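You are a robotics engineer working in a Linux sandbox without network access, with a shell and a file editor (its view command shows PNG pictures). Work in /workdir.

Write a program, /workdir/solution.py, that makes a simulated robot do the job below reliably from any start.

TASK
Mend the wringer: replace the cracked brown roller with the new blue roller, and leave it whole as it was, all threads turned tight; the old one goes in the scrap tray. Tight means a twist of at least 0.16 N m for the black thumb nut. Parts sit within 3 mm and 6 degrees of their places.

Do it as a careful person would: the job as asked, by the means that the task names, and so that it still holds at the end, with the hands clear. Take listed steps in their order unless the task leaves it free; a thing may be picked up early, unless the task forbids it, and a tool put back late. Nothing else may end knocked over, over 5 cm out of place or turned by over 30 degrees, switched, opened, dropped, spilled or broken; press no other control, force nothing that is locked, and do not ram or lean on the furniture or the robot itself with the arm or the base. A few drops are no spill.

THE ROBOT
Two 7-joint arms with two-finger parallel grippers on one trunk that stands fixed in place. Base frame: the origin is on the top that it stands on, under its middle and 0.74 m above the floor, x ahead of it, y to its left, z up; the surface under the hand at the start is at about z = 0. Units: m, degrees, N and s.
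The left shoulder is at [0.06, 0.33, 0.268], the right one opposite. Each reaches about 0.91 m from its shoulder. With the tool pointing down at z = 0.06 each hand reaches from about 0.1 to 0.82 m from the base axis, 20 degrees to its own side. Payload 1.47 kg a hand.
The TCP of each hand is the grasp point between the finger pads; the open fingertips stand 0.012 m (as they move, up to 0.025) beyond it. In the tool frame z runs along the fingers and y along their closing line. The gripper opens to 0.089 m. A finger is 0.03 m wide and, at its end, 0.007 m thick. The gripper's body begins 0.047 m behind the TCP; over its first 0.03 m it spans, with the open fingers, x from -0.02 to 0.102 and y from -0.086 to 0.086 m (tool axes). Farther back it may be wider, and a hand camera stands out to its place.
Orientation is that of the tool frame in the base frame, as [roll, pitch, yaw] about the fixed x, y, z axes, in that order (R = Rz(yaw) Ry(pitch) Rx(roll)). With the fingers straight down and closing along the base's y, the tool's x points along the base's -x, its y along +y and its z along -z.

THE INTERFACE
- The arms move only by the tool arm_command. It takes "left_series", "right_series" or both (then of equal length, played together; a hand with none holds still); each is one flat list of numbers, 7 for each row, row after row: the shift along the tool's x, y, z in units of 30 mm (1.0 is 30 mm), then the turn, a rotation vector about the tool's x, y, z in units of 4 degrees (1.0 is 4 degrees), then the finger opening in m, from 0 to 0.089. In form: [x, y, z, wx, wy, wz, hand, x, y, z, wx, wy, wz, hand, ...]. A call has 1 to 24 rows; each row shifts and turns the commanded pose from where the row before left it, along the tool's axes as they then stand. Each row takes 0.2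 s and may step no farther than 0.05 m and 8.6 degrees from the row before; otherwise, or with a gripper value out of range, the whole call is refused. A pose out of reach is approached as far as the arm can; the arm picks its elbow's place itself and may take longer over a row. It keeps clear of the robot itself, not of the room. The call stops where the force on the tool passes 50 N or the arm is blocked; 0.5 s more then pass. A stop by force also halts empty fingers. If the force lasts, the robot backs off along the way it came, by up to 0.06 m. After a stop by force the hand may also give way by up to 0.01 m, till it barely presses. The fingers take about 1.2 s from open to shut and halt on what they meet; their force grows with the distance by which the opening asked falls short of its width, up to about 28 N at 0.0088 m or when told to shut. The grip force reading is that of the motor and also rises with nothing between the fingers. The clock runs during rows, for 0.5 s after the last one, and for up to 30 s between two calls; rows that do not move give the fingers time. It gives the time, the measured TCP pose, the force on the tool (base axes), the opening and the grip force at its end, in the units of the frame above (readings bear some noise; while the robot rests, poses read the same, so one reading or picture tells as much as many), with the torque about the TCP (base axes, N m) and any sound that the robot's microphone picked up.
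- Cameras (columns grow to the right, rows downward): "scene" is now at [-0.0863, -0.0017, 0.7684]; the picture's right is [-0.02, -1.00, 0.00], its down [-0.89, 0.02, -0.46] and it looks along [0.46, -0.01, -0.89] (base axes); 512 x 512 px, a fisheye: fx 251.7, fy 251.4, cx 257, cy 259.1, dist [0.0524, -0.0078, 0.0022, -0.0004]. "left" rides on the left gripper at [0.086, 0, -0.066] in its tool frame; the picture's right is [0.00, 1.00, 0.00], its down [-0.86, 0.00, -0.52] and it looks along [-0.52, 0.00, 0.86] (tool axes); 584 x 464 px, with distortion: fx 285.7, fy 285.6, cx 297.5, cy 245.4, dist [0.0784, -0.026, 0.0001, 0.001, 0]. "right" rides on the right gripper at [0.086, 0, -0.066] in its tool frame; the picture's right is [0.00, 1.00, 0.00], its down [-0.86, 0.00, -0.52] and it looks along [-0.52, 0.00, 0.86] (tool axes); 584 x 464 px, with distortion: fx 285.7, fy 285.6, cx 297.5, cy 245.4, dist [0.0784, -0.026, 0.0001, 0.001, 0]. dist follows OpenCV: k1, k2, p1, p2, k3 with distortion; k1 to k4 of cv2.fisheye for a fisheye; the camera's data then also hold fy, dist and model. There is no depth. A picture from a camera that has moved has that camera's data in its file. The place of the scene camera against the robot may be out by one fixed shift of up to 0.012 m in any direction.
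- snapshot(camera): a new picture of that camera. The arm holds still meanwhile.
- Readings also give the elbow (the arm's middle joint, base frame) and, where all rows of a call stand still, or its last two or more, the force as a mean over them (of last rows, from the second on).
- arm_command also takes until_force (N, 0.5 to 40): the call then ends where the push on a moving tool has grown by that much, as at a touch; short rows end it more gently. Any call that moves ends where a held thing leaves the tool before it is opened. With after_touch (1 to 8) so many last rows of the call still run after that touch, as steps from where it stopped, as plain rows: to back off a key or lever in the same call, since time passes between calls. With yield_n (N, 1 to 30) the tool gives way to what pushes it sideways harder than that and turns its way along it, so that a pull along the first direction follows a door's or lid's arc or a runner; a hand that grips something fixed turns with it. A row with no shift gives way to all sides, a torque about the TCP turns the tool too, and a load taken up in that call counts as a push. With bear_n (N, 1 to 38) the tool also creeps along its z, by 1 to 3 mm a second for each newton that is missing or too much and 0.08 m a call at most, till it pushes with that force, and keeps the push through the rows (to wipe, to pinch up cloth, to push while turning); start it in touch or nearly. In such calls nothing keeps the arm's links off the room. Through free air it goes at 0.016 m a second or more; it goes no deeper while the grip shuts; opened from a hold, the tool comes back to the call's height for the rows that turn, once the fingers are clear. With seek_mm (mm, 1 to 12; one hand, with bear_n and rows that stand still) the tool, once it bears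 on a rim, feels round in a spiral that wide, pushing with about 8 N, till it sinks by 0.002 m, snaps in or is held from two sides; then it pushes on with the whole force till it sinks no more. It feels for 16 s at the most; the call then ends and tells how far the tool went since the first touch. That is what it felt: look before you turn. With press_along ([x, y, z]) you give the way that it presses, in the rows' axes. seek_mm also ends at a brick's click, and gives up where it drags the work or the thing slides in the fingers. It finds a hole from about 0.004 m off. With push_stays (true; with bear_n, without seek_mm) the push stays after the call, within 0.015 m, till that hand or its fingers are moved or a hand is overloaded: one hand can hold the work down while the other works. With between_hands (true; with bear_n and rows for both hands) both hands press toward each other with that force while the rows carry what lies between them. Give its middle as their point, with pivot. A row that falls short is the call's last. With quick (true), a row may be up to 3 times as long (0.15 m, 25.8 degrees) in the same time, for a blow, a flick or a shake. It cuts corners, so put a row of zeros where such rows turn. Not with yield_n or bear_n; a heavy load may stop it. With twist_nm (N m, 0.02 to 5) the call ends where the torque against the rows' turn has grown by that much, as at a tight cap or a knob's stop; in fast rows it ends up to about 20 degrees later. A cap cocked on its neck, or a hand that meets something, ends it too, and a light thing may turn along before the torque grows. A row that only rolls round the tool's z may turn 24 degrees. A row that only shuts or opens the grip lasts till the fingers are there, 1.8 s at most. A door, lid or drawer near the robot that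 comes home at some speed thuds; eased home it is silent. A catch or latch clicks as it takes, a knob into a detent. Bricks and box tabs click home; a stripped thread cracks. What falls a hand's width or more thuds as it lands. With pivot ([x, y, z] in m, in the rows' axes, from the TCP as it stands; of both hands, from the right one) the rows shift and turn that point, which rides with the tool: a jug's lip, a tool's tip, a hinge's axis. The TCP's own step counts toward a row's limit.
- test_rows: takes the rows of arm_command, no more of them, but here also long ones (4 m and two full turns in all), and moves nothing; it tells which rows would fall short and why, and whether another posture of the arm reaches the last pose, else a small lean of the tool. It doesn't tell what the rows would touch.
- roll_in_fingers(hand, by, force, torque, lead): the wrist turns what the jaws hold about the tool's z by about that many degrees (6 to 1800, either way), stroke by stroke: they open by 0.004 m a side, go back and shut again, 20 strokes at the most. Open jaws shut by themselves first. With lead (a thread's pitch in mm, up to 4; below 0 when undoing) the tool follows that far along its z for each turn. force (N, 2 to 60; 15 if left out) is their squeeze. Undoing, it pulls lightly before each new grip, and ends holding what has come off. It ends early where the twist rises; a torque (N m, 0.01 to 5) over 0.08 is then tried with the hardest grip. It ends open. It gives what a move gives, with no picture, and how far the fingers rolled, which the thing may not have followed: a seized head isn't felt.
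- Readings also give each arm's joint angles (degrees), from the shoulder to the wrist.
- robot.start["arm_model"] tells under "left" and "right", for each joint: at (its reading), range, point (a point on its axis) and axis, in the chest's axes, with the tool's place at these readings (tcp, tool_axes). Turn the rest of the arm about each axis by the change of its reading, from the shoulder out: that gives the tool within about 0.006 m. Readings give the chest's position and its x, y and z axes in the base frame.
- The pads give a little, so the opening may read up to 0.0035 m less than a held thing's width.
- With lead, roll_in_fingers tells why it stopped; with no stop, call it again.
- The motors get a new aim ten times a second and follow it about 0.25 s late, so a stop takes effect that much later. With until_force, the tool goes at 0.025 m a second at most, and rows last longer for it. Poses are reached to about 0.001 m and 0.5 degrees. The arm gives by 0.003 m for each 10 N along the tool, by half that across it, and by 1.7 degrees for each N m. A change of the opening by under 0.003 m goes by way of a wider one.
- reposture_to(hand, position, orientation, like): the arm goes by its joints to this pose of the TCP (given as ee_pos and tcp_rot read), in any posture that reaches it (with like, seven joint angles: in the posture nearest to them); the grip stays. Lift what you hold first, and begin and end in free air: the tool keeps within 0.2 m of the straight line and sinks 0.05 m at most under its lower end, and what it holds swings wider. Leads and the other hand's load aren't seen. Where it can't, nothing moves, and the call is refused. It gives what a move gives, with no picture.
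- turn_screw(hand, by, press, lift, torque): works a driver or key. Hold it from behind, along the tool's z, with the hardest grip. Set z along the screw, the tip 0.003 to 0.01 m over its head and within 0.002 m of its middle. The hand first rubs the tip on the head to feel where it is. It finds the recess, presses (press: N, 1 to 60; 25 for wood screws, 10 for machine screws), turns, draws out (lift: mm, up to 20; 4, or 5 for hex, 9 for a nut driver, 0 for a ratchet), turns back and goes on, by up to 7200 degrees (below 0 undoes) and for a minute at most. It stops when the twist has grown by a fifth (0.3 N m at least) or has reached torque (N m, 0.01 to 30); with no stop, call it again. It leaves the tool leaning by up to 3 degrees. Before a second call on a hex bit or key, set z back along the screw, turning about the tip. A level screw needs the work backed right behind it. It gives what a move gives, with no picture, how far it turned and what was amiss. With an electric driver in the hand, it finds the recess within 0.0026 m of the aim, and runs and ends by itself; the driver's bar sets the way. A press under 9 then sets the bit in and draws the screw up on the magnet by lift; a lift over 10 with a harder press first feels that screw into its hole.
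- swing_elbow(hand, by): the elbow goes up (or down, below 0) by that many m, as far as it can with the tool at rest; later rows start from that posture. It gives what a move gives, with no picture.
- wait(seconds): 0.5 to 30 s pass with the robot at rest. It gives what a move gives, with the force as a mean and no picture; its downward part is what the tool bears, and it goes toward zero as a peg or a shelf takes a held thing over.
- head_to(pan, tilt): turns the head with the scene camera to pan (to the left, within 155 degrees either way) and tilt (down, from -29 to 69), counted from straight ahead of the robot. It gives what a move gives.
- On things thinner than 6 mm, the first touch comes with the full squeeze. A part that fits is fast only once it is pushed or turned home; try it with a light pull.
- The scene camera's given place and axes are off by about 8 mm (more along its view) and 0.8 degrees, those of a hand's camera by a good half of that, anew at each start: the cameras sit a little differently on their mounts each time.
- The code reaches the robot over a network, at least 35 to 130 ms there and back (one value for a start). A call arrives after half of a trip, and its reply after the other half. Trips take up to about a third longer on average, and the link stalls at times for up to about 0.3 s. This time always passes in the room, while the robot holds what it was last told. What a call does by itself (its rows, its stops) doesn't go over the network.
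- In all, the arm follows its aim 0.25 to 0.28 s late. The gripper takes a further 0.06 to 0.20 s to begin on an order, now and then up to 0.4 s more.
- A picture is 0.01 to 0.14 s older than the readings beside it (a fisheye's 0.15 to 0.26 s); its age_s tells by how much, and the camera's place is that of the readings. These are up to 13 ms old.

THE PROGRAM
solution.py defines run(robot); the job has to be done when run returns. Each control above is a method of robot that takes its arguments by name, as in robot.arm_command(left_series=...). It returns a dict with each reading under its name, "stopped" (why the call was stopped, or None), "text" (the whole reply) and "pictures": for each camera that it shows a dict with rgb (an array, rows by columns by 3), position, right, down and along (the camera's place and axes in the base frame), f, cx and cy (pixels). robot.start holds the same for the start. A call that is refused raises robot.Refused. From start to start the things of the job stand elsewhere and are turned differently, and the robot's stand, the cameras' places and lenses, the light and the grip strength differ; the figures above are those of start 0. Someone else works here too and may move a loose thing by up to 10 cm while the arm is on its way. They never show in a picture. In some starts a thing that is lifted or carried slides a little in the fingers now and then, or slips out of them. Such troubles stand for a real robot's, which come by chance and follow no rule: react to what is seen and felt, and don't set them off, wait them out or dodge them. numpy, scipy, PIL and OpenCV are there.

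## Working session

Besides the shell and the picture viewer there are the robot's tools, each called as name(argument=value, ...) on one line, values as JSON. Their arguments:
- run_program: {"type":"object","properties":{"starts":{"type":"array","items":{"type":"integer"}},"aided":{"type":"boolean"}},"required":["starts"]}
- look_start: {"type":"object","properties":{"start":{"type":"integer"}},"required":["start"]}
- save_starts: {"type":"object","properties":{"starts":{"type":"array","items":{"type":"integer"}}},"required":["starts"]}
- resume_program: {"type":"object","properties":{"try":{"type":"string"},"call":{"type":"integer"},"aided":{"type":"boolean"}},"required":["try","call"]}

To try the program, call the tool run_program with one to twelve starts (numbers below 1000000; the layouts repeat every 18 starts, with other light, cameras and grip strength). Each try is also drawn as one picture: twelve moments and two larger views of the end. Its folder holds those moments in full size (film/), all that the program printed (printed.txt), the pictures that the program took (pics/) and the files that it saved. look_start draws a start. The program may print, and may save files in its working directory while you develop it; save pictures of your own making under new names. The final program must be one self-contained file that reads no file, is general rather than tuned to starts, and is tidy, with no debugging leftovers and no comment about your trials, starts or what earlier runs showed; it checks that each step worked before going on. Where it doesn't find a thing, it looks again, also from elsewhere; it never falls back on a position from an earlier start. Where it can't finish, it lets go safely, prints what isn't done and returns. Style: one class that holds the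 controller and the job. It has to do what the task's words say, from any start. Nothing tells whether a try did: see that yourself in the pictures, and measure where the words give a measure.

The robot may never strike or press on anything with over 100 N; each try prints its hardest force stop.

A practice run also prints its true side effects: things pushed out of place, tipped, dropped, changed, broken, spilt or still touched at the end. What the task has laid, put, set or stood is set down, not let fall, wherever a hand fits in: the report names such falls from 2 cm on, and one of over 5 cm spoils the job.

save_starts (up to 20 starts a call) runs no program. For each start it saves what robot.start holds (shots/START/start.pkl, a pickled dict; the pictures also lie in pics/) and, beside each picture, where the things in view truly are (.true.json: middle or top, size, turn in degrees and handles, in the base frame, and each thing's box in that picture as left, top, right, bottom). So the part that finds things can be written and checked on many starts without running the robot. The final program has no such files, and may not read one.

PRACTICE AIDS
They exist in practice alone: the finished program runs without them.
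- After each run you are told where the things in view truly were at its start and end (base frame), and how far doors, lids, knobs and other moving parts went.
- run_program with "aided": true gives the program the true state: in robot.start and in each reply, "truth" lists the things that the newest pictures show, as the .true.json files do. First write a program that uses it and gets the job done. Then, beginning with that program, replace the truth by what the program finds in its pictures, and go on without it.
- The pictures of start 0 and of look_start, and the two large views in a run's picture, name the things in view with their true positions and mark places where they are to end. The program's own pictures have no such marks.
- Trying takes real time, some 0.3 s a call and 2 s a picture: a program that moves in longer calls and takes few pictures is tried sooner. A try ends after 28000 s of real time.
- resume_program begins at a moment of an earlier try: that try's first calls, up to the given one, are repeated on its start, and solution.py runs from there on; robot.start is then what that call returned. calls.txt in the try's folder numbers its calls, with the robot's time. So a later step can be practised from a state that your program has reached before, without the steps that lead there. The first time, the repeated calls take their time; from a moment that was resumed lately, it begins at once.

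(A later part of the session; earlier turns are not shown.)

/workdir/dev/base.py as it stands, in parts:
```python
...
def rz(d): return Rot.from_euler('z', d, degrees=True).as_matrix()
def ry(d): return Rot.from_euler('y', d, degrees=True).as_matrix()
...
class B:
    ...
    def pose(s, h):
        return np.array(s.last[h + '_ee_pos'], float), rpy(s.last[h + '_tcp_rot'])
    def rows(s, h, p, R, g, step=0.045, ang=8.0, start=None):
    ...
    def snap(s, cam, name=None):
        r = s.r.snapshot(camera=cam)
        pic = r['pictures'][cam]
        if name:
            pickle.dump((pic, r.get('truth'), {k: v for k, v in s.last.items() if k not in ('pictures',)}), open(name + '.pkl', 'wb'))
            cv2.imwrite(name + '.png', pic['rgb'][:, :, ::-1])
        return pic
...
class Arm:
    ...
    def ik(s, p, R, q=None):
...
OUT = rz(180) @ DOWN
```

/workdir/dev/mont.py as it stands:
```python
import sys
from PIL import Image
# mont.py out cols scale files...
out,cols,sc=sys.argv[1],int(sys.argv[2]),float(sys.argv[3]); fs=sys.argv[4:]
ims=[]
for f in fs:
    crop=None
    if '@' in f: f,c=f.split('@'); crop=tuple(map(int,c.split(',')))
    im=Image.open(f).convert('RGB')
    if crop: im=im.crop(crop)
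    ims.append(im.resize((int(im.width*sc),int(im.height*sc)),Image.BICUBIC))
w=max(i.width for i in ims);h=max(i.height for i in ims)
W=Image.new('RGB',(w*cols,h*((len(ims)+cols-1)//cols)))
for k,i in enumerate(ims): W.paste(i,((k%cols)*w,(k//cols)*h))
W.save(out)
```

run_program(starts=[1,2,11,4], aided=true)

```text
start 1: the program ran to its end; ended at 15 s after 31 calls; force stops 0; side effects: none; picture: runs/006_start1/film.png
truly, at the start (base frame, m): white geared roller middle [0.195, 0.32, 0.062], turned -90.0 degrees; blue roller middle [0.057, 0.507, 0.02], turned -67.0 degrees; pressure bar middle [0.194, 0.32, 0.176], turned -90.0 degrees; bronze bearing middle [0.195, 0.425, 0.129], turned -90.0 degrees; pressure spring middle [0.195, 0.425, 0.151], turned -90.0 degrees; black thumb nut middle [0.195, 0.47, 0.195], turned -90.0 degrees; black thumb nut middle [0.195, 0.17, 0.195], turned -90.0 degrees; cracked brown roller middle [0.195, 0.32, 0.102], turned -90.0 degrees; wringer scrap top [0.265, -0.03, 0.004], turned -90.0 degrees
truly, at the end (base frame, m): white geared roller middle [0.195, 0.32, 0.062], turned -90.0 degrees; blue roller middle [0.057, 0.507, 0.02], turned -67.0 degrees; pressure bar middle [0.194, 0.32, 0.176], turned -90.0 degrees; bronze bearing middle [0.195, 0.425, 0.129], turned -90.0 degrees; pressure spring middle [0.195, 0.425, 0.151], turned -90.0 degrees; bronze bearing middle [0.195, 0.215, 0.129], turned -90.0 degrees; pressure spring middle [0.195, 0.215, 0.151], turned -90.0 degrees; black thumb nut middle [0.195, 0.47, 0.195], turned -90.0 degrees; black thumb nut middle [0.195, 0.17, 0.195], turned -90.0 degrees; cracked brown roller middle [0.195, 0.32, 0.102], turned -90.0 degrees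; wringer scrap top [0.265, -0.03, 0.004], turned -90.0 degrees; scrap tray middle [0.265, -0.03, 0.015], turned -90.0 degrees; leaflet middle [0.486, 0.383, 0.133], turned -69.0 degrees
. 1. 0.] [ 78.  45.   0.  70.  -0.  65. -12.] right hand would fall short: row 1 (row 1: the arm would meet the other arm; short by 0.148 m and 0.0 degrees; no clear posture reaches the last pose from here; it does with the tool turned by [21.0, 21.0, 0.0] degrees about the base axes) ['right hand would fall short']
TEST right [0.194 0.32  0.115] [ 0. -1.  0.] [ 78.  45.  -0.  70.   0.  65. 168.] right hand would fall short: row 1 (row 1: the arm would meet the other arm; short by 0.194 m and 103.0 degrees; no clear posture reaches the last pose from here; it does with the tool turned by [21.0, 21.0, 0.0] degrees about the base axes) ['right hand would fall short']
TEST right [0.194 0.32  0.3  ] [ 1. -0.  0.] None right hand would fall short: row 1 (row 1: the arm would meet the other arm; short by 0.052 m and 19.0 degrees; no clear posture reaches the last pose from here) ['right hand would fall short']
TEST right [0.194 0.32  0.3  ] [0. 1. 0.] None right hand would fall short: row 1 (row 1: the arm would meet the other arm; short by 0.1 m and 0.0 degrees; no clear posture reaches the last pose from here) ['right hand would fall short']
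TEST right [0.194 0.32  0.3  ] [ 0. -1.  0.] None right hand would fall short: row 1 (row 1: the arm would meet the other arm; short by 0.077 m and 56.0 degrees; no clear posture reaches the last pose from here) ['right hand would fall short']
TEST right [0.194 0.215 0.145] [ 1. -0.  0.] [ 76.  22.  -0. 102.   0.  56.  76.] right hand would fall short: row 1 (row 1: the arm would meet the other arm; short by 0.053 m and 18.0 degrees; no clear posture reaches the last pose from here; it does with the tool turned by [15.0, 0.0, 0.0] degrees about the base axes) ['right hand would fall short']
TEST right [0.194 0.215 0.145] [0. 1. 0.] [ 76.  22.   0. 102.   0.  56. -14.] right hand would fall short: row 1 (row 1: the arm would meet the other arm; short by 0.019 m and 0.0 degrees; no clear posture reaches the last pose from here; it does with the tool turned by [0.0, 15.0, 0.0] degrees about the base axes) ['right hand would fall short']
TEST right [0.194 0.215 0.145] [ 0. -1.  0.] [ 76.  22.  -0. 102.   0.  56. 166.] right hand would fall short: row 1 (row 1: the arm would meet the other arm; short by 0.073 m and 52.0 degrees; no clear posture reaches the last pose from here; it does with the tool turned by [0.0, 15.0, 0.0] degrees about the base axes) ['right hand would fall short']
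wall 1797962345.855448 1797962378.8799827

start 2: the program ran to its end; ended at 14 s after 31 calls; force stops 0; side effects: none; picture: runs/006_start2/film.png
truly, at the start (base frame, m): white geared roller middle [0.294, 0.32, 0.062], turned -90.0 degrees; pressure bar middle [0.294, 0.32, 0.176], turned -90.0 degrees; bronze bearing middle [0.295, 0.425, 0.129], turned -90.0 degrees; black thumb nut middle [0.295, 0.47, 0.195], turned -90.0 degrees; black thumb nut middle [0.295, 0.17, 0.195], turned -90.0 degrees; cracked brown roller middle [0.294, 0.32, 0.102], turned -90.0 degrees; wringer scrap top [0.365, -0.03, 0.004], turned -90.0 degrees
truly, at the end (base frame, m): white geared roller middle [0.294, 0.32, 0.062], turned -90.0 degrees; blue roller middle [0.077, 0.508, 0.02], turned 122.0 degrees; pressure bar middle [0.294, 0.32, 0.176], turned -90.0 degrees; black thumb nut middle [0.295, 0.47, 0.195], turned -90.0 degrees; black thumb nut middle [0.295, 0.17, 0.195], turned -90.0 degrees; cracked brown roller middle [0.294, 0.32, 0.102], turned -90.0 degrees; wringer scrap top [0.365, -0.03, 0.004], turned -90.0 degrees; scrap tray middle [0.365, -0.03, 0.015], turned -90.0 degrees
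-> [0.3003, 0.0993, 0.3503] [54.1, 2.8, 7.0, 93.7, -0.5, 83.5, -28.7] 2.7 None
TEST right [0.294 0.425 0.145] [ 1. -0.  0.] None right hand would fall short: row 1 (row 1: the arm is stretched; short by 0.115 m and 26.0 degrees; no clear posture reaches the last pose from here) ['right hand would fall short']
TEST right [0.294 0.425 0.145] [0. 1. 0.] None right hand would fall short: row 1 (row 1: the arm is stretched; short by 0.115 m and 0.0 degrees; no clear posture reaches the last pose from here) ['right hand would fall short']
TEST right [0.294 0.425 0.145] [ 0. -1.  0.] None right hand would fall short: row 1 (row 1: the arm is stretched; short by 0.115 m and 53.0 degrees; no clear posture reaches the last pose from here) ['right hand would fall short']
TEST right [0.294 0.32  0.115] [ 1. -0.  0.] [70. 53. -0. 56.  0. 71. 70.] every row is in reach ['every row is in reach']
TEST right [0.294 0.32  0.115] [0. 1. 0.] [ 70.  53.  -0.  56.  -0.  71. -20.] every row is in reach ['every row is in reach']
TEST right [0.294 0.32  0.115] [ 0. -1.  0.] [ 70.  53.  -0.  56.   0.  71. 160.] every row is in reach ['every row is in reach']
TEST right [0.294 0.32  0.3  ] [ 1. -0.  0.] None right hand would fall short: row 1 (row 1: the arm is stretched; short by 0.035 m and 13.0 degrees; no clear posture reaches the last pose from here; it does with the tool turned by [30.0, 0.0, 0.0] degrees about the base axes) ['right hand would fall short']
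TEST right [0.294 0.32  0.3  ] [0. 1. 0.] None right hand would fall short: row 1 (row 1: the arm is stretched; short by 0.036 m and 0.0 degrees; no clear posture reaches the last pose from here; it does with the tool turned by [30.0, 0.0, 0.0] degrees about the base axes) ['right hand would fall short']
TEST right [0.294 0.32  0.3  ] [ 0. -1.  0.] None right hand would fall short: row 1 (row 1: the arm is stretched; short by 0.034 m and 26.0 degrees; no clear posture reaches the last pose from here; it does with the tool turned by [30.0, 0.0, 0.0] degrees about the base axes) ['right hand would fall short']
TEST right [0.294 0.215 0.145] [ 1. -0.  0.] [67. 28. -0. 93.  0. 59. 67.] every row is in reach ['every row is in reach']
TEST right [0.294 0.215 0.145] [0. 1. 0.] [ 67.  28.   0.  93.   0.  59. -23.] every row is in reach ['every row is in reach']
TEST right [0.294 0.215 0.145] [ 0. -1.  0.] [ 67.  28.  -0.  93.   0.  59. 157.] every row is in reach ['every row is in reach']
wall 1797962348.1940386 1797962373.1810503

start 11: the program ran to its end; ended at 15 s after 31 calls; force stops 0; side effects: none; picture: runs/006_start11/film.png
truly, at the start (base frame, m): white geared roller middle [0.294, 0.22, 0.062], turned -90.0 degrees; blue roller middle [0.206, 0.481, 0.02], turned 136.0 degrees; pressure bar middle [0.294, 0.22, 0.176], turned -90.0 degrees; black thumb nut middle [0.295, 0.37, 0.195], turned -90.0 degrees; black thumb nut middle [0.295, 0.07, 0.195], turned -90.0 degrees; cracked brown roller middle [0.294, 0.22, 0.102], turned -90.0 degrees; wringer scrap top [0.365, -0.13, 0.004], turned -90.0 degrees; scrap tray middle [0.365, -0.13, 0.015], turned -90.0 degrees
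truly, at the end (base frame, m): white geared roller middle [0.294, 0.22, 0.062], turned -90.0 degrees; blue roller middle [0.206, 0.481, 0.02], turned 136.0 degrees; pressure bar middle [0.294, 0.22, 0.176], turned -90.0 degrees; black thumb nut middle [0.295, 0.37, 0.195], turned -90.0 degrees; black thumb nut middle [0.295, 0.07, 0.195], turned -90.0 degrees; cracked brown roller middle [0.294, 0.22, 0.102], turned -90.0 degrees; wringer scrap top [0.365, -0.13, 0.004], turned -90.0 degrees; leaflet middle [0.582, 0.168, 0.133], turned -106.0 degrees; scrap tray middle [0.365, -0.13, 0.015], turned -90.0 degrees
ch']
TEST left [0.294 0.28  0.115] [0. 1. 0.] [ 12. -40.   0. 170.   0.  49. 102.] every row is in reach ['every row is in reach']
TEST left [0.294 0.28  0.115] [ 0. -1.  0.] [ 12. -40.   0. 170.   0.  49. -78.] every row is in reach ['every row is in reach']
TEST left [0.294 0.115 0.145] [ 1. -0.  0.] [ 43. -23.   0. 154.   0.  49.  43.] every row is in reach ['every row is in reach']
TEST left [0.294 0.115 0.145] [0. 1. 0.] [ 43. -23.   0. 154.   0.  49. 133.] every row is in reach ['every row is in reach']
TEST left [0.294 0.115 0.145] [ 0. -1.  0.] [ 43. -23.   0. 154.   0.  49. -47.] every row is in reach ['every row is in reach']
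REP left [0.2  0.65 0.35] [-66. -25.   0. 121.   0.  84.  -6.] -> [0.201, 0.6494, 0.3503] [-65.0, -25.1, -0.9, 121.1, -0.3, 83.8, -5.9] 3.5 None
REP right [0.3  0.1  0.35] [ 61.   3.   0.  93.  -0.  84. -29.] -> [0.3012, 0.0987, 0.35] [54.4, 3.0, 6.4, 93.4, -0.3, 83.8, -29.1] 2.8 None
TEST right [0.294 0.325 0.145] [ 1. -0.  0.] [70. 54.  0. 49.  0. 76. 70.] every row is in reach ['every row is in reach']
TEST right [0.294 0.325 0.145] [0. 1. 0.] [ 70.  54.   0.  49.   0.  76. -20.] every row is in reach ['every row is in reach']
TEST right [0.294 0.325 0.145] [ 0. -1.  0.] [ 70.  54.   0.  49.   0.  76. 160.] every row is in reach ['every row is in reach']
TEST right [0.294 0.22  0.115] [ 1. -0.  0.] [67. 31.  0. 94. -0. 55. 67.] every row is in reach ['every row is in reach']
TEST right [0.294 0.22  0.115] [0. 1. 0.] [ 67.  31.   0.  94.  -0.  55. -23.] every row is in reach ['every row is in reach']
TEST right [0.294 0.22  0.115] [ 0. -1.  0.] [ 67.  31.   0.  94.  -0.  55. 157.] every row is in reach ['every row is in reach']
TEST right [0.294 0.22  0.3  ] [ 1. -0.  0.] [67. 25.  0. 72. -0. 83. 67.] every row is in reach ['every row is in reach']
TEST right [0.294 0.22  0.3  ] [0. 1. 0.] [ 67.  25.   0.  72.  -0.  83. -23.] every row is in reach ['every row is in reach']
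TEST right [0.294 0.22  0.3  ] [ 0. -1.  0.] [ 67.  25.   0.  72.  -0.  83. 157.] every row is in reach ['every row is in reach']
TEST right [0.294 0.115 0.145] [ 1. -0.  0.] [ 62.  12.   0. 117.  -0.  51.  62.] every row is in reach ['every row is in reach']
TEST right [0.294 0.115 0.145] [0. 1. 0.] [ 62.  12.   0. 117.  -0.  51. -28.] every row is in reach ['every row is in reach']
TEST right [0.294 0.115 0.145] [ 0. -1.  0.] [ 62.  12.   0. 117.  -0.  51. 152.] every row is in reach ['every row is in reach']
wall 1797962349.6306593 1797962371.5486348

start 4: the program ran to its end; ended at 14 s after 31 calls; force stops 0; side effects: none; picture: runs/006_start4/film.png
truly, at the start (base frame, m): white geared roller middle [0.244, 0.02, 0.062], turned -90.0 degrees; blue roller middle [0.257, 0.21, 0.02], turned -179.0 degrees; pressure bar middle [0.244, 0.02, 0.176], turned -90.0 degrees; black thumb nut middle [0.245, 0.17, 0.195], turned -90.0 degrees; black thumb nut middle [0.245, -0.13, 0.195], turned -90.0 degrees; cracked brown roller middle [0.244, 0.02, 0.102], turned -90.0 degrees; wringer scrap top [0.315, -0.33, 0.004], turned -90.0 degrees; scrap tray middle [0.315, -0.33, 0.015], turned -90.0 degrees
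truly, at the end (base frame, m): white geared roller middle [0.244, 0.02, 0.062], turned -90.0 degrees; blue roller middle [0.257, 0.21, 0.02], turned -179.0 degrees; pressure bar middle [0.244, 0.02, 0.176], turned -90.0 degrees; bronze bearing middle [0.245, 0.125, 0.129], turned -90.0 degrees; bronze bearing middle [0.245, -0.085, 0.129], turned -90.0 degrees; black thumb nut middle [0.245, 0.17, 0.195], turned -90.0 degrees; black thumb nut middle [0.245, -0.13, 0.195], turned -90.0 degrees; cracked brown roller middle [0.244, 0.02, 0.102], turned -90.0 degrees; wringer scrap top [0.315, -0.33, 0.004], turned -90.0 degrees; leaflet middle [0.642, -0.02, 0.133], turned -83.0 degrees
. 0.] [ 54. -21.   0. 158.  -0.  43. 144.] every row is in reach ['every row is in reach']
TEST left [0.244 0.08  0.115] [ 0. -1.  0.] [ 54. -21.   0. 158.  -0.  43. -36.] every row is in reach ['every row is in reach']
TEST left [ 0.244 -0.085  0.145] [ 1. -0.  0.] [ 66.   3.   0. 128.  -0.  49.  66.] every row is in reach ['every row is in reach']
TEST left [ 0.244 -0.085  0.145] [0. 1. 0.] [ 66.   3.   0. 128.  -0.  49. 156.] every row is in reach ['every row is in reach']
TEST left [ 0.244 -0.085  0.145] [ 0. -1.  0.] [ 66.   3.   0. 128.  -0.  49. -24.] every row is in reach ['every row is in reach']
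REP left [0.2  0.65 0.35] [-66. -25.   0. 121.  -0.  84.  -6.] -> [0.1988, 0.6508, 0.3501] [-65.2, -24.8, -1.1, 120.9, -0.5, 83.9, -6.1] 3.1 None
REP right [0.3  0.1  0.35] [ 61.   3.   0.  93.   0.  84. -29.] -> [0.3009, 0.099, 0.3499] [53.2, 2.8, 7.7, 93.7, -0.4, 83.4, -29.0] 2.8 None
TEST right [0.244 0.125 0.145] [ 1. -0.  0.] [ 68.  10.   0. 120.   0.  51.  68.] every row is in reach ['every row is in reach']
TEST right [0.244 0.125 0.145] [0. 1. 0.] [ 68.  10.   0. 120.   0.  51. -22.] every row is in reach ['every row is in reach']
TEST right [0.244 0.125 0.145] [ 0. -1.  0.] [ 68.  10.  -0. 120.   0.  51. 158.] every row is in reach ['every row is in reach']
TEST right [0.244 0.02  0.115] [ 1. -0.  0.] [ 62.  -4.  -0. 142.   0.  42.  62.] every row is in reach ['every row is in reach']
TEST right [0.244 0.02  0.115] [0. 1. 0.] [ 62.  -4.  -0. 142.   0.  42. -28.] every row is in reach ['every row is in reach']
TEST right [0.244 0.02  0.115] [ 0. -1.  0.] [ 62.  -4.  -0. 142.   0.  42. 152.] every row is in reach ['every row is in reach']
TEST right [0.244 0.02  0.3  ] [ 1. -0.  0.] [ 62. -16.  -0. 122.   0.  74.  62.] every row is in reach ['every row is in reach']
TEST right [0.244 0.02  0.3  ] [0. 1. 0.] [ 62. -16.  -0. 122.   0.  74. -28.] every row is in reach ['every row is in reach']
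TEST right [0.244 0.02  0.3  ] [ 0. -1.  0.] [ 62. -16.  -0. 122.   0.  74. 152.] every row is in reach ['every row is in reach']
TEST right [ 0.244 -0.085  0.145] [ 1. -0.  0.] [ 53. -26.  -0. 156.   0.  50.  53.] every row is in reach ['every row is in reach']
TEST right [ 0.244 -0.085  0.145] [0. 1. 0.] [ 53. -26.  -0. 156.   0.  50. -37.] every row is in reach ['every row is in reach']
TEST right [ 0.244 -0.085  0.145] [ 0. -1.  0.] [ 53. -26.  -0. 156.   0.  50. 143.] every row is in reach ['every row is in reach']
wall 1797962348.9867399 1797962369.605801
```

```bash
cd /workdir; ls runs; tail -qn1 runs/*/printed.txt | grep wall; cut -c1-420 runs/*_start1/printed.txt
```

```text
002_start3
003_start0
004_start0
005_start0
006_start1
006_start11
006_start2
006_start4
wall 1797962345.855448 1797962378.8799827
wall 1797962349.6306593 1797962371.5486348
wall 1797962348.1940386 1797962373.1810503
wall 1797962348.9867399 1797962369.605801
REP right [ 0.35 -0.35  0.35] [ -4. -36.   0. 129.   0.  87.  -4.] -> [0.3498, -0.3503, 0.3496] [-3.2, -36.4, -0.4, 129.1, -0.4, 87.2, -3.6] 3.2 None
REP left [0.36 0.45 0.35] [-22. -30.  -0. 125.   0.  85. -22.] -> [0.3597, 0.4494, 0.3499] [-23.1, -30.0, 0.9, 124.8, 0.6, 85.2, -22.3] 3.1 None
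TEST left [0.194 0.47  0.214] [ 1. -0.  0.] [-46. -62.  -0. 163.  -0.  78. -46.] every row is in reach ['every row is in reach']
TEST left [0.194 0.47  0.214] [0. 1. 0.] [-46. -62.  -0. 163.   0.  78.  44.] every row is in reach ['every row is in reach']
TEST left [0.194 0.47  0.214] [ 0. -1.  0.] [ -46.  -62.   -0.  163.   -0.   78. -136.] every row is in reach ['every row is in reach']
TEST left [0.194 0.425 0.145] [ 1. -0.  0.] [-35. -72.  -0. 177.  -0.  74. -35.] every row is in reach ['every row is in reach']
TEST left [0.194 0.425 0.145] [0. 1. 0.] [-35. -72.  -0. 177.  -0.  74.  55.] every row is in reach ['every row is in reach']
TEST left [0.194 0.425 0.145] [ 0. -1.  0.] [ -35.  -72.   -0.  177.   -0.   74. -125.] every row is in reach ['every row is in reach']
TEST left [0.194 0.32  0.115] [ 1. -0.  0.] None every row is in reach ['every row is in reach']
TEST left [0.194 0.32  0.115] [0. 1. 0.] None left hand would fall short: row 1 (row 1: the arm would meet the robot's body; short by 0.036 m and 10.0 degrees; no clear posture reaches the last pose from here; it does with the tool turned by [0.0, 15.0, 0.0] degrees about the base axes) ['left hand would fall short']
TEST left [0.194 0.32  0.115] [ 0. -1.  0.] None left hand would fall short: row 1 (row 1: the arm would meet the robot's body; short by 0.038 m and 11.0 degrees; no clear posture reaches the last pose from here; it does with the tool turned by [-21.0, 21.0, 0.0] degrees about the base axes) ['left hand would fall short']
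TEST left [0.194 0.38  0.115] [ 1. -0.  0.] None every row is in reach ['every row is in reach']
TEST left [0.194 0.38  0.115] [0. 1. 0.] None left hand would fall short: row 1 (row 1: the arm would meet the robot's body; short by 0.013 m and 4.0 degrees; no clear posture reaches the last pose from here; it does with the tool turned by [0.0, 15.0, 0.0] degrees about the base axes) ['left hand would fall short']
TEST left [0.194 0.38  0.115] [ 0. -1.  0.] None every row is in reach ['every row is in reach']
TEST left [0.194 0.215 0.145] [ 1. -0.  0.] [ 41. -67.  -0. 176.  -0.  71.  41.] every row is in reach ['every row is in reach']
TEST left [0.194 0.215 0.145] [0. 1. 0.] [ 41. -67.  -0. 176.  -0.  71. 131.] every row is in reach ['every row is in reach']
TEST left [0.194 0.215 0.145] [ 0. -1.  0.] [ 41. -67.  -0. 176.  -0.  71. -49.] every row is in reach ['every row is in reach']
REP left [0.2  0.65 0.35] [-66. -25.  -0. 121.   0.  84.  -6.] -> [0.201, 0.6492, 0.3503] [-65.1, -24.9, -0.9, 121.0, -0.2, 83.9, -6.0] 4.7 None
REP right [0.3  0.1  0.35] [ 61.   3.   0.  93.  -0.  84. -29.] -> [0.2985, 0.1014, 0.3499] [53.0, 3.3, 8.4, 93.0, -0.6, 84.0, -28.6] 2.1 None
TEST right [0.194 0.425 0.145] [ 1. -0.  0.] None right hand would fall short: row 1 (row 1: the arm would meet the other arm; short by 0.166 m and 38.0 degrees; no clear posture reaches the last pose from here) ['right hand would fall short']
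TEST right [0.194 0.425 0.145] [0. 1. 0.] None right hand would fall short: row 1 (row 1: the arm would meet the other arm; short by 0.233 m and 0.0 degrees; no clear posture reaches the last pose from here) ['right hand would fall short']
TEST right [0.194 0.425 0.145] [ 0. -1.  0.] None right hand would fall short: row 1 (row 1: the arm would meet the other arm; short by 0.261 m and 118.0 degrees; no clear posture reaches the last pose from here) ['right hand would fall short']
TEST right [0.194 0.32  0.115] [ 1. -0.  0.] [78. 45. -0. 70.  0. 65. 78.] right hand would fall short: row 1 (row 1: the arm would meet the other arm; short by 0.182 m and 49.0 degrees; no clear posture reaches the last pose from here; it does with the tool turned by [21.0, 21.0, 0.0] degrees about the base axes) ['right hand would fall short']
TEST right [0.194 0.32  0.115] [0. 1. 0.] [ 78.  45.   0.  70.  -0.  65. -12.] right hand would fall short: row 1 (row 1: the arm would meet the other arm; short by 0.148 m and 0.0 degrees; no clear posture reaches the last pose from here; it does with the tool turned by [21.0, 21.0, 0.0] degrees about the base axes) ['right hand would fall short']
TEST right [0.194 0.32  0.115] [ 0. -1.  0.] [ 78.  45.  -0.  70.   0.  65. 168.] right hand would fall short: row 1 (row 1: the arm would meet the other arm; short by 0.194 m and 103.0 degrees; no clear posture reaches the last pose from here; it does with the tool turned by [21.0, 21.0, 0.0] degrees about the base axes) ['right hand would fall short']
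TEST right [0.194 0.32  0.3  ] [ 1. -0.  0.] None right hand would fall short: row 1 (row 1: the arm would meet the other arm; short by 0.052 m and 19.0 degrees; no clear posture reaches the last pose from here) ['right hand would fall short']
TEST right [0.194 0.32  0.3  ] [0. 1. 0.] None right hand would fall short: row 1 (row 1: the arm would meet the other arm; short by 0.1 m and 0.0 degrees; no clear posture reaches the last pose from here) ['right hand would fall short']
TEST right [0.194 0.32  0.3  ] [ 0. -1.  0.] None right hand would fall short: row 1 (row 1: the arm would meet the other arm; short by 0.077 m and 56.0 degrees; no clear posture reaches the last pose from here) ['right hand would fall short']
TEST right [0.194 0.215 0.145] [ 1. -0.  0.] [ 76.  22.  -0. 102.   0.  56.  76.] right hand would fall short: row 1 (row 1: the arm would meet the other arm; short by 0.053 m and 18.0 degrees; no clear posture reaches the last pose from here; it does with the tool turned by [15.0, 0.0, 0.0] degrees about the base axes) ['right hand would fall short']
TEST right [0.194 0.215 0.145] [0. 1. 0.] [ 76.  22.   0. 102.   0.  56. -14.] right hand would fall short: row 1 (row 1: the arm would meet the other arm; short by 0.019 m and 0.0 degrees; no clear posture reaches the last pose from here; it does with the tool turned by [0.0, 15.0, 0.0] degrees about the base axes) ['right hand would fall short']
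TEST right [0.194 0.215 0.145] [ 0. -1.  0.] [ 76.  22.  -0. 102.   0.  56. 166.] right hand would fall short: row 1 (row 1: the arm would meet the other arm; short by 0.073 m and 52.0 degrees; no clear posture reaches the last pose from here; it does with the tool turned by [0.0, 15.0, 0.0] degrees about the base axes) ['right hand would fall short']
wall 1797962345.855448 1797962378.8799827
```

```bash
cd /workdir; cat > dev/base2.py <<'E'
LOG = open('log.txt', 'w')
def log(*a):
    print(*a, file=LOG, flush=True)
class C(B):
    def __init__(s, robot):
        super().__init__(robot)
        s.A = {h: Arm(robot.start['arm_model'][h], np.array(robot.start['chest position'])) for h in ('left','right')}
    def st(s, h, tag):
        r = s.last
        log(tag, r['time'], r[h+'_ee_pos'], r[h+'_tcp_rot'], 'F', r.get(h+'_mean force', r[h+'_contact_force']), 'T', r[h+'_ft_torque'], 'w', r[h+'_grip_width'], r[h+'_finger_force'], np.round(r[h+'_joint angles']).astype(int).tolist(), (r['stopped'] or '')[:70], r.get('sound',''))
    def cmd(s, h, rows, **kw):
        for i in range(0, len(rows), 24):
            s.last = s.r.arm_command(**{h + '_series': [float(v) for r in rows[i:i + 24] for v in r]}, **kw)
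            if s.last['stopped']:
                if 'as much as was asked' not in s.last['stopped'] and 'twist_nm' not in kw:
                    s.st(h, 'STOP'); raise RuntimeError(s.last['stopped'])
                break
        return s.last
    def move(s, h, p, R=None, g=None, step=0.045, ang=8.0, tag='move', **kw):
        p = np.array(p, float)
        if R is None: R = s.pose(h)[1]
        if g is not None: s.grip[h] = g
        s.cmd(h, s.rows(h, p, R, s.grip[h], step, ang), **kw)
        s.st(h, tag)
    def fine(s, h, p, R, tol=0.0007):
        for i in range(4):
            q, Q = s.pose(h)
            if np.linalg.norm(q - p) < tol and Rot.from_matrix(Q.T @ R).magnitude() < 0.006: break
            s.move(h, p, R, tag='fine')
    def setgrip(s, h, g):
        s.grip[h] = g
        s.cmd(h, [[0] * 6 + [g]]); s.st(h, 'grip%.3f' % g)
    def rep(s, h, p, R):
        q = s.A[h].ik(np.array(p), R)
        s.last = s.r.reposture_to(hand=h, position=[float(v) for v in p], orientation=[float(v) for v in Rot.from_matrix(R).as_euler('xyz',degrees=True)], like=[float(v) for v in q])
        s.st(h, 'rep')
    def roll(s, deg, dz, g):
        n = int(np.ceil(abs(deg)/23.9))
        return [[0,0,dz/n/0.03,0,0,deg/n/4,g]]*n
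    def tr(s, cam='scene', keys=('nut','bar','spring','bearing','roller')):
        log('TRUTH', [(t['name'][-7:], t['centre'], t['yaw'], t['tilt']) for t in s.r.snapshot(camera=cam)['truth'] if any(k in t['name'] for k in keys)])
    def radial(s, h, p):
        d = np.array(p) - s.A[h].pt[0]
        return rz(np.degrees(np.arctan2(d[1], d[0]))) @ OUT
    def unscrew(s, h, c):
        c = np.array([c[0], c[1], 0.2145]); R0 = s.radial(h, c)
        s.grip[h] = 0.05
        s.rep(h, c + [0, 0, 0.07], R0 @ rz(60))
        s.move(h, c, R0 @ rz(60), step=0.02)
        for a in (60, 150):
            R = R0 @ rz(a)
            if a == 150: s.cmd(h, [[0]*6+[0.045]] + s.roll(90, 0, 0.045))
            s.setgrip(h, 0.02)
            p, Q = s.pose(h); c += Q[:, 1] * (Q[:, 1] @ (p + Q[:,2]*0.018 - c + [0,0,0.018])); c[2] = 0.2145
            log('centre', c)
        Ra = R0 @ rz(150); Rb = R0 @ rz(-150)
        s.setgrip(h, 0.042)
        for k in range(12):
            s.fine(h, c, Ra, 0.001)
            s.grip[h] = 0.02
            s.cmd(h, [[0]*6+[0.02]] + s.roll(-300, -0.00104, 0.02)); s.st(h, 'turned')
            c[2] += 0.00104
            if k >= 4:
                z0 = s.pose(h)[0][2]
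                s.cmd(h, [[0,0,-0.1,0,0,0,0.02]]*2+[[0]*6+[0.02]]*2); s.st(h, 'pull')
                if s.pose(h)[0][2] - z0 > 0.0035 and s.last[h+'_mean force'][2] > -3: break
                s.cmd(h, [[0,0,0.2,0,0,0,0.02]])
            s.grip[h] = 0.042
            s.cmd(h, [[0]*6+[0.042]] + s.roll(300, 0, 0.042)); s.st(h, 'back')
        s.move(h, c + [0, 0, 0.04], step=0.01)
        return c
    def put(s, h, p, R, g, z=0.3):
        p = np.array(p)
        s.move(h, [*s.pose(h)[0][:2], z])
        s.rep(h, [p[0], p[1], z], R)
        s.move(h, p + [0, 0, 0.015], R)
        s.move(h, p - [0, 0, 0.01], R, step=0.004, until_force=2.5, tag='down')
        s.setgrip(h, g)
        s.move(h, [p[0], p[1], z], R)
E
cat > dev/e6.py <<'E'
def run(robot):
    b = C(robot); h = 'left'
    c = [t for t in robot.start['truth'] if t['name']=='black thumb nut']
    c = np.mean([t['centre'] for t in c], 0) * [1,1,0]
    b.rep('right', [0.25,-0.55,0.35], rz(-50)@OUT)
    b.unscrew(h, c + [0,0.15,0]); b.put(h, [0.16, c[1]-0.03, 0.027], rz(-90)@OUT, 0.05)
    b.unscrew(h, c + [0,-0.15,0]); b.put(h, [0.16, c[1]-0.11, 0.027], rz(-90)@OUT, 0.05)
    R = rz(-90)@OUT
    b.grip[h] = 0.06
    b.rep(h, c + [0,0,0.28], R); b.move(h, c+[0,0,0.192], R, step=0.03); b.snap(h,'bar0')
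    b.fine(h, c+[0,0,0.192], R)
    b.setgrip(h, 0.0); b.snap(h, 'bar1')
    b.move(h, c+[0,0,0.24], R, step=0.005); b.snap(h, 'bar2'); b.tr()
    b.put(h, c+[0.14,0,0.027], R, 0.055); b.tr()
    b.grip[h]=0.089
    for name,p,R in [('a',[0.0,0.105,0.23],OUT),('b',[0.0,0.105,0.23],rz(-90)@OUT),('c',[0.0,0.105,0.23],rz(90)@OUT),('d',[-0.07,0.105,0.23],OUT),('e',[-0.02,0.06,0.19],OUT@ry(0))]:
        b.move(h, c+p+[0,0,0.03], R)
        if name!='e': b.move(h, c+p, R)
        b.snap(h, 'open'+name)
    b.move(h, c+[0,0,0.3], OUT)
    b.tr()
E
cat dev/base.py dev/base2.py dev/e6.py > solution.py
```

```text
(no output)
```

run_program(starts=[3], aided=true)

```text
start 3: the program ran to its end; ended at 234 s after 119 calls; force stops 0; side effects: none; picture: runs/007_start3/film.png
truly, at the start (base frame, m): white geared roller middle [0.294, -0.03, 0.062], turned -90.0 degrees; blue roller middle [0.248, 0.195, 0.02], turned 175.0 degrees; pressure bar middle [0.294, -0.03, 0.176], turned -90.0 degrees; bronze bearing middle [0.295, 0.075, 0.129], turned -90.0 degrees; bronze bearing middle [0.295, -0.135, 0.129], turned -90.0 degrees; black thumb nut middle [0.295, 0.12, 0.195], turned -90.0 degrees; black thumb nut middle [0.295, -0.18, 0.195], turned -90.0 degrees; cracked brown roller middle [0.294, -0.03, 0.102], turned -90.0 degrees; wringer scrap top [0.365, -0.38, 0.004], turned -90.0 degrees; scrap tray middle [0.365, -0.38, 0.015], turned -90.0 degrees; leaflet middle [0.637, -0.028, 0.133], turned -105.0 degrees
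truly, at the end (base frame, m): white geared roller middle [0.294, -0.03, 0.062], turned -90.0 degrees; blue roller middle [0.248, 0.195, 0.02], turned 175.0 degrees; pressure bar middle [0.436, -0.03, 0.01], turned -90.0 degrees; bronze bearing middle [0.296, 0.075, 0.129], turned -90.0 degrees; pressure spring middle [0.296, 0.075, 0.151], turned -90.0 degrees; bronze bearing middle [0.294, -0.135, 0.129], turned -90.0 degrees; pressure spring middle [0.294, -0.135, 0.151], turned -90.0 degrees; black thumb nut middle [0.203, -0.021, 0.009], turned -18.0 degrees; black thumb nut middle [0.122, -0.119, 0.009], turned 179.0 degrees; cracked brown roller middle [0.294, -0.03, 0.102], turned -90.0 degrees; wringer scrap top [0.365, -0.38, 0.004], turned -90.0 degrees; scrap tray middle [0.365, -0.38, 0.015], turned -90.0 degrees; leaflet middle [0.637, -0.028, 0.133], turned -105.0 degrees
```

```bash
cd /workdir; R=$(ls -d runs/* | tail -1); echo $R; grep -v "^fine\|^back" $R/log.txt | cut -c1-200 | head -42; grep TRUTH $R/log.txt
```

```text
runs/007_start3
rep 3.5 [0.2496, -0.5498, 0.3496] [-179.8, 0.1, -50.2] F [0.4, 0.5, -0.4] T [0.01, -0.03, -0.01] w 0.0886 0.0 [-50, -36, 0, 129, 0, 88, 1]  
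rep 5.7 [0.2952, 0.1204, 0.2846] [-180.0, 0.1, -101.6] F [-1.2, -0.1, 0.1] T [-0.04, -0.01, 0.01] w 0.0885 0.2 [41, -32, 0, 137, 0, 75, -60]  
move 7.1 [0.2939, 0.1195, 0.2143] [179.9, 0.2, -101.7] F [0.4, -0.9, 0.2] T [-0.01, 0.0, -0.02] w 0.05 0.1 [41, -30, 1, 147, 0, 63, -60]  
grip0.020 8.6 [0.2948, 0.1197, 0.2147] [179.9, 0.1, -101.7] F [0.32, 0.02, 0.12] T [0.04, 0.0, -0.02] w 0.0303 26.1 [41, -30, 1, 147, 0, 63, -60]  
centre [0.29483669 0.12003382 0.2145    ]
grip0.020 12.0 [0.2944, 0.1201, 0.2145] [180.0, 0.1, 167.9] F [0.16, 1.02, 0.42] T [0.01, -0.02, -0.01] w 0.0301 24.5 [59, -31, -15, 147, -9, 64, -142]  
centre [0.29483107 0.12000759 0.2145    ]
grip0.042 13.0 [0.2944, 0.12, 0.2145] [180.0, 0.1, 167.9] F [-0.29, 0.46, 0.03] T [-0.01, 0.01, 0.02] w 0.0421 0.0 [59, -31, -15, 147, -9, 64, -142]  
turned 17.8 [0.2949, 0.1201, 0.2167] [-180.0, 0.1, 108.8] F [-3.4, 4.0, 4.5] T [0.04, -0.01, 0.01] w 0.0302 25.0 [-2, -39, 38, 146, 24, 69, 128]  
turned 26.7 [0.2946, 0.1206, 0.2167] [179.9, 0.0, 108.8] F [3.3, 1.5, 0.7] T [0.0, -0.04, -0.03] w 0.0309 27.1 [-2, -39, 38, 146, 25, 69, 128]  
turned 34.3 [0.295, 0.1199, 0.2174] [179.9, -0.2, 109.0] F [2.8, 3.8, 0.4] T [-0.05, -0.16, 0.03] w 0.029 22.3 [-2, -39, 38, 146, 24, 69, 129]  
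turned 44.6 [0.2949, 0.1204, 0.2186] [180.0, -0.1, 108.3] F [2.0, 0.3, 1.0] T [-0.01, -0.02, -0.06] w 0.0304 26.3 [-2, -39, 38, 145, 24, 69, 128]  
turned 53.2 [0.2948, 0.1205, 0.2196] [179.8, 0.0, 109.1] F [3.9, -0.5, 0.8] T [0.03, 0.05, 0.0] w 0.031 25.8 [-3, -40, 38, 145, 25, 70, 128]  
pull 54.6 [0.2948, 0.1206, 0.2197] [179.8, 0.1, 109.1] F [10.1, -3.29, -13.18] T [-0.04, -0.12, -0.03] w 0.031 26.0 [-3, -40, 38, 145, 25, 70, 128]  
turned 63.8 [0.2949, 0.1203, 0.2213] [179.8, 0.1, 109.1] F [4.2, 0.2, 0.3] T [0.03, -0.04, -0.05] w 0.0289 23.0 [-3, -40, 38, 145, 25, 70, 128]  
pull 65.2 [0.2949, 0.1203, 0.2213] [179.9, 0.0, 109.1] F [6.59, -3.51, -10.88] T [-0.03, -0.2, 0.01] w 0.0289 22.9 [-3, -40, 38, 145, 25, 70, 128]  
turned 74.8 [0.2951, 0.1198, 0.2217] [-179.8, 0.0, 108.2] F [-0.4, 0.1, 0.7] T [-0.03, -0.02, 0.02] w 0.0307 26.2 [-2, -39, 38, 145, 24, 70, 128]  
pull 76.2 [0.295, 0.1197, 0.2217] [-179.8, 0.2, 108.1] F [6.36, -6.67, -13.36] T [-0.14, -0.09, 0.03] w 0.0307 26.0 [-2, -39, 38, 145, 24, 70, 128]  
turned 84.8 [0.295, 0.1204, 0.2227] [-180.0, 0.1, 108.6] F [0.2, 0.3, -0.3] T [0.03, 0.03, 0.01] w 0.0305 26.0 [-2, -39, 38, 145, 24, 70, 128]  
pull 86.2 [0.2948, 0.1205, 0.2295] [180.0, 0.1, 108.4] F [-0.28, -0.05, -0.27] T [0.01, 0.0, -0.01] w 0.0305 26.8 [-2, -40, 37, 144, 24, 71, 128]  
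move 87.6 [0.2948, 0.1205, 0.262] [180.0, 0.1, 108.5] F [-0.3, 0.1, 0.0] T [-0.05, -0.01, 0.02] w 0.0305 26.2 [-3, -41, 35, 140, 23, 76, 128]  
move 88.5 [0.2968, 0.1198, 0.3002] [180.0, 0.1, 108.5] F [-0.4, 0.5, 0.1] T [-0.01, 0.01, -0.01] w 0.0305 26.2 [-4, -40, 33, 133, 21, 82, 128]  
rep 92.1 [0.1638, -0.0575, 0.3005] [-180.0, 0.2, -86.6] F [-0.2, 0.5, 0.2] T [0.01, -0.04, -0.01] w 0.0203 0.2 [72, -15, 3, 120, 1, 75, -12] stopped (left hand): the held thing left the tool; the comm
move 93.9 [0.1621, -0.057, 0.0414] [-179.9, 0.2, -90.0] F [0.1, 0.1, -0.5] T [0.01, -0.01, 0.01] w 0.0203 0.1 [70, 8, 5, 143, -2, 29, -14]  
down 95.9 [0.159, -0.0616, 0.0252] [-179.9, 0.1, -90.0] F [-0.7, -0.4, 1.4] T [-0.04, 0.03, 0.0] w 0.0203 0.4 [70, 11, 6, 143, -3, 26, -12] stopped in row 7 (left hand): the force on the tool changed 
grip0.050 97.3 [0.159, -0.0616, 0.0252] [-179.9, 0.1, -90.0] F [0.02, -0.16, 0.5] T [0.03, -0.02, 0.0] w 0.0503 0.1 [70, 11, 6, 143, -3, 26, -12]  
move 99.5 [0.1599, -0.0583, 0.3021] [179.8, -0.4, -90.1] F [-0.3, -0.1, -0.5] T [-0.01, 0.0, 0.0] w 0.0503 0.0 [67, -16, 8, 121, 2, 74, -17]  
rep 101.3 [0.2952, -0.18, 0.2847] [-180.0, 0.0, -125.3] F [0.0, 0.0, 0.3] T [-0.03, 0.0, 0.01] w 0.0503 0.0 [66, 17, 0, 86, 0, 77, -60]  
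move 102.7 [0.2953, -0.1809, 0.2145] [-179.9, 0.0, -125.2] F [-1.1, -0.5, -0.1] T [-0.02, 0.0, 0.04] w 0.0503 0.1 [65, 18, 0, 96, 0, 66, -60]  
grip0.020 104.1 [0.2947, -0.1804, 0.2138] [179.9, 0.0, -125.3] F [-0.55, 0.81, 0.42] T [0.02, 0.03, -0.01] w 0.0303 24.9 [65, 18, 0, 96, 0, 66, -60]  
centre [ 0.29496418 -0.17997464  0.2145    ]
grip0.020 107.7 [0.2953, -0.1804, 0.2142] [180.0, 0.1, 144.7] F [0.15, 0.5, 0.05] T [0.04, -0.03, -0.02] w 0.0305 25.1 [56, 18, 10, 96, -4, 66, -148]  
centre [ 0.29487571 -0.18009959  0.2145    ]
grip0.042 108.9 [0.2953, -0.1805, 0.2142] [180.0, 0.1, 144.7] F [0.35, 0.19, -0.2] T [-0.01, 0.01, -0.03] w 0.0426 0.1 [56, 18, 10, 96, -4, 66, -148]  
turned 113.0 [0.2949, -0.1803, 0.215] [179.9, 0.2, 85.1] F [0.9, -3.6, -3.3] T [-0.01, -0.01, -0.02] w 0.028 26.6 [86, 20, -24, 96, 9, 66, 145]  
turned 121.3 [0.2949, -0.1798, 0.2171] [-179.8, 0.1, 85.1] F [-0.3, 0.4, 0.4] T [0.0, 0.02, -0.03] w 0.0304 28.1 [84, 19, -22, 96, 8, 67, 145]  
turned 130.0 [0.295, -0.1799, 0.2177] [-179.8, 0.0, 85.1] F [0.9, 2.0, 0.8] T [-0.04, -0.03, -0.03] w 0.031 28.2 [86, 20, -24, 95, 9, 67, 144]  
turned 138.1 [0.2949, -0.1799, 0.2191] [-179.9, 0.0, 85.0] F [-0.9, 3.9, -0.5] T [-0.09, -0.02, -0.04] w 0.0286 23.1 [85, 19, -23, 95, 8, 67, 145]  
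turned 146.7 [0.2951, -0.1806, 0.2195] [-179.8, 0.1, 85.2] F [-3.2, 1.4, 1.3] T [0.0, 0.01, -0.02] w 0.0307 26.5 [86, 20, -24, 95, 9, 67, 144]  
pull 148.1 [0.2951, -0.1806, 0.2196] [-179.7, 0.1, 85.1] F [0.79, -4.98, -9.38] T [-0.14, 0.01, 0.04] w 0.0307 26.6 [86, 20, -24, 95, 9, 67, 144]  
turned 160.0 [0.295, -0.1805, 0.2211] [179.9, -0.1, 84.8] F [-0.4, 0.0, 1.7] T [0.02, -0.02, 0.02] w 0.0308 27.7 [84, 19, -22, 95, 8, 67, 145]  
pull 161.4 [0.2949, -0.1805, 0.2211] [179.8, -0.1, 84.6] F [2.23, -3.58, -7.19] T [-0.17, -0.15, 0.01] w 0.0308 27.6 [84, 19, -22, 95, 8, 67, 145]  
TRUTH [(' roller', [0.294, -0.03, 0.062], -90.0, 6), (' roller', [0.248, 0.195, 0.02], 175.0, 0), ('ure bar', [0.294, -0.029, 0.224], -90.0, 0), ('bearing', [0.296, 0.075, 0.129], -90.0, 2), (' spring', [0.296, 0.075, 0.151], -90.0, 2), ('bearing', [0.294, -0.135, 0.129], -90.0, 2), (' spring', [0.294, -0.135, 0.151], -90.0, 2), ('umb nut', [0.203, -0.021, 0.009], -18.0, 0), ('umb nut', [0.122, -0.119, 0.009], 179.0, 180), (' roller', [0.294, -0.03, 0.102], -90.0, 6)]
TRUTH [(' roller', [0.294, -0.03, 0.062], -90.0, 6), (' roller', [0.248, 0.195, 0.02], 175.0, 0), ('ure bar', [0.436, -0.03, 0.01], -90.0, 0), ('bearing', [0.296, 0.075, 0.129], -90.0, 2), (' spring', [0.296, 0.075, 0.151], -90.0, 2), ('bearing', [0.294, -0.135, 0.129], -90.0, 2), (' spring', [0.294, -0.135, 0.151], -90.0, 2), ('umb nut', [0.203, -0.021, 0.009], -18.0, 0), ('umb nut', [0.122, -0.119, 0.009], 179.0, 180), (' roller', [0.294, -0.03, 0.102], -90.0, 6)]
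TRUTH [(' roller', [0.294, -0.03, 0.062], -90.0, 6), (' roller', [0.248, 0.195, 0.02], 175.0, 0), ('ure bar', [0.436, -0.03, 0.01], -90.0, 0), ('bearing', [0.296, 0.075, 0.129], -90.0, 2), (' spring', [0.296, 0.075, 0.151], -90.0, 2), ('bearing', [0.294, -0.135, 0.129], -90.0, 2), (' spring', [0.294, -0.135, 0.151], -90.0, 2), ('umb nut', [0.203, -0.021, 0.009], -18.0, 0), ('umb nut', [0.122, -0.119, 0.009], 179.0, 180), (' roller', [0.294, -0.03, 0.102], -90.0, 6)]
```

```bash
cd /workdir; R=runs/007_start3; grep -v "^fine\|^back" $R/log.txt | cut -c1-230 | sed -n 43,66p;  python3 dev/mont.py pics/m.png 3 1 $R/bar0.png $R/bar1.png $R/bar2.png $R/opena.png $R/openb.png $R/openc.png; python3 dev/mont.py pics/m2.png 2 2.5 $R/opena.png@170,100,450,380 $R/opend.png@170,100,450,380  $R/openb.png@170,100,450,380 $R/opene.png@220,120,500,400
```

```text
turned 171.8 [0.295, -0.1795, 0.2218] [-179.9, -0.1, 85.1] F [-1.1, 3.8, -0.7] T [0.0, 0.02, 0.01] w 0.028 23.2 [86, 19, -24, 95, 9, 68, 145]  
pull 173.2 [0.295, -0.1796, 0.2218] [-179.8, -0.2, 84.8] F [1.58, 0.23, -14.86] T [-0.11, 0.09, 0.06] w 0.028 22.7 [86, 20, -24, 95, 9, 68, 144]  
turned 182.3 [0.2952, -0.1803, 0.223] [-179.8, 0.2, 84.8] F [-0.3, 0.2, -0.2] T [0.02, 0.02, 0.04] w 0.0307 27.5 [84, 19, -22, 95, 8, 68, 145]  
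pull 183.7 [0.2953, -0.1803, 0.23] [-179.8, 0.2, 84.7] F [-0.06, 0.03, -0.22] T [0.0, 0.01, -0.02] w 0.0307 27.4 [84, 19, -22, 94, 8, 69, 145]  
move 185.1 [0.2939, -0.1799, 0.2627] [-179.8, 0.2, 84.7] F [-0.4, 0.3, -0.9] T [-0.01, 0.0, 0.03] w 0.0307 27.5 [83, 18, -21, 90, 7, 74, 146]  
move 186.1 [0.2948, -0.1809, 0.2997] [-179.9, 0.2, 84.7] F [-1.2, 0.0, 0.9] T [0.02, 0.03, 0.01] w 0.0307 27.3 [82, 18, -21, 84, 7, 80, 146]  
rep 190.0 [0.1604, -0.14, 0.2997] [179.8, -0.1, -89.8] F [0.0, 0.9, 0.0] T [0.0, -0.03, -0.01] w 0.0307 27.6 [77, 0, 1, 105, 0, 75, -12]  
move 190.8 [0.159, -0.1393, 0.2781] [179.8, 0.0, -89.8] F [-0.9, -0.6, -1.3] T [-0.01, 0.0, -0.01] w 0.0307 27.3 [77, 0, 1, 108, 0, 71, -12]  
down 193.2 [0.159, -0.1394, 0.2783] [179.8, -0.1, -89.8] F [0.0, 0.5, 0.0] T [0.0, -0.01, 0.02] w 0.0307 27.3 [77, 0, 1, 108, 0, 71, -12]  
grip0.050 194.7 [0.159, -0.1394, 0.2782] [179.8, -0.1, -89.8] F [-0.03, 0.01, -0.19] T [-0.02, 0.0, 0.0] w 0.0497 0.1 [77, 0, 1, 108, 0, 71, -12]  
move 195.5 [0.1595, -0.1394, 0.3] [-179.7, 0.2, -90.3] F [0.1, 0.1, -0.3] T [-0.04, 0.02, -0.03] w 0.0497 0.0 [77, 0, 1, 105, 0, 75, -12]  
rep 197.5 [0.2945, -0.0308, 0.2796] [-180.0, 0.1, -90.0] F [-0.5, 0.1, 0.4] T [0.02, -0.02, -0.01] w 0.0497 0.1 [55, -9, 2, 118, 0, 71, -33]  
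move 199.5 [0.296, -0.0299, 0.1933] [-180.0, 0.0, -90.0] F [0.0, 0.3, 0.0] T [0.0, -0.02, 0.04] w 0.0595 0.0 [55, -5, 2, 129, 0, 56, -33]  
grip0.000 201.8 [0.295, -0.0303, 0.1919] [-180.0, 0.0, -90.0] F [-0.03, 0.26, 0.05] T [0.01, 0.04, 0.01] w 0.0341 28.2 [55, -5, 2, 129, 0, 56, -33]  
move 204.6 [0.2944, -0.0293, 0.2399] [-180.0, 0.0, -90.0] F [0.3, 0.7, -2.4] T [0.01, -0.02, 0.03] w 0.0341 28.0 [54, -8, 2, 124, 0, 64, -33]  
TRUTH [(' roller', [0.294, -0.03, 0.062], -90.0, 6), (' roller', [0.248, 0.195, 0.02], 175.0, 0), ('ure bar', [0.294, -0.029, 0.224], -90.0, 0), ('bearing', [0.296, 0.075, 0.129], -90.0, 2), (' spring', [0.296, 0.075, 0.151], -90.
move 205.8 [0.2941, -0.0291, 0.3] [-180.0, 0.1, -90.0] F [0.3, -0.1, -2.2] T [0.01, 0.02, -0.01] w 0.0341 28.0 [54, -10, 3, 116, 0, 74, -34]  
rep 207.8 [0.434, -0.03, 0.3002] [-180.0, 0.1, -90.0] F [-0.1, -0.4, -2.1] T [0.0, -0.02, 0.02] w 0.0341 28.4 [46, 8, -3, 96, 0, 77, -46]  
move 210.4 [0.435, -0.0304, 0.0408] [-180.0, 0.1, -90.0] F [0.1, 0.0, -0.8] T [0.04, 0.0, -0.02] w 0.0341 27.9 [44, 25, 0, 117, 0, 38, -46]  
down 212.1 [0.4363, -0.0305, 0.0263] [-180.0, 0.0, -90.1] F [1.3, -0.2, -1.6] T [0.05, 0.02, 0.03] w 0.0341 27.6 [44, 27, 0, 117, 0, 36, -46] stopped in row 6 (left hand): the force on the tool changed by as much 
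grip0.055 213.5 [0.4362, -0.0305, 0.0262] [180.0, -0.1, -90.0] F [0.18, 0.01, -0.2] T [-0.01, 0.0, 0.0] w 0.0553 0.0 [44, 27, 0, 117, 0, 36, -46]  
move 215.6 [0.4325, -0.0296, 0.3006] [180.0, -0.1, -90.1] F [-0.1, 0.5, 0.0] T [0.02, 0.0, 0.03] w 0.0553 0.0 [42, 8, 2, 96, 0, 76, -46]  
TRUTH [(' roller', [0.294, -0.03, 0.062], -90.0, 6), (' roller', [0.248, 0.195, 0.02], 175.0, 0), ('ure bar', [0.436, -0.03, 0.01], -90.0, 0), ('bearing', [0.296, 0.075, 0.129], -90.0, 2), (' spring', [0.296, 0.075, 0.151], -90.0,
move 218.7 [0.2973, 0.0748, 0.2603] [-180.0, -0.2, 0.2] F [-0.1, 0.1, 0.0] T [-0.01, 0.0, -0.01] w 0.0888 0.0 [40, -25, 6, 136, 3, 69, 45]  
```

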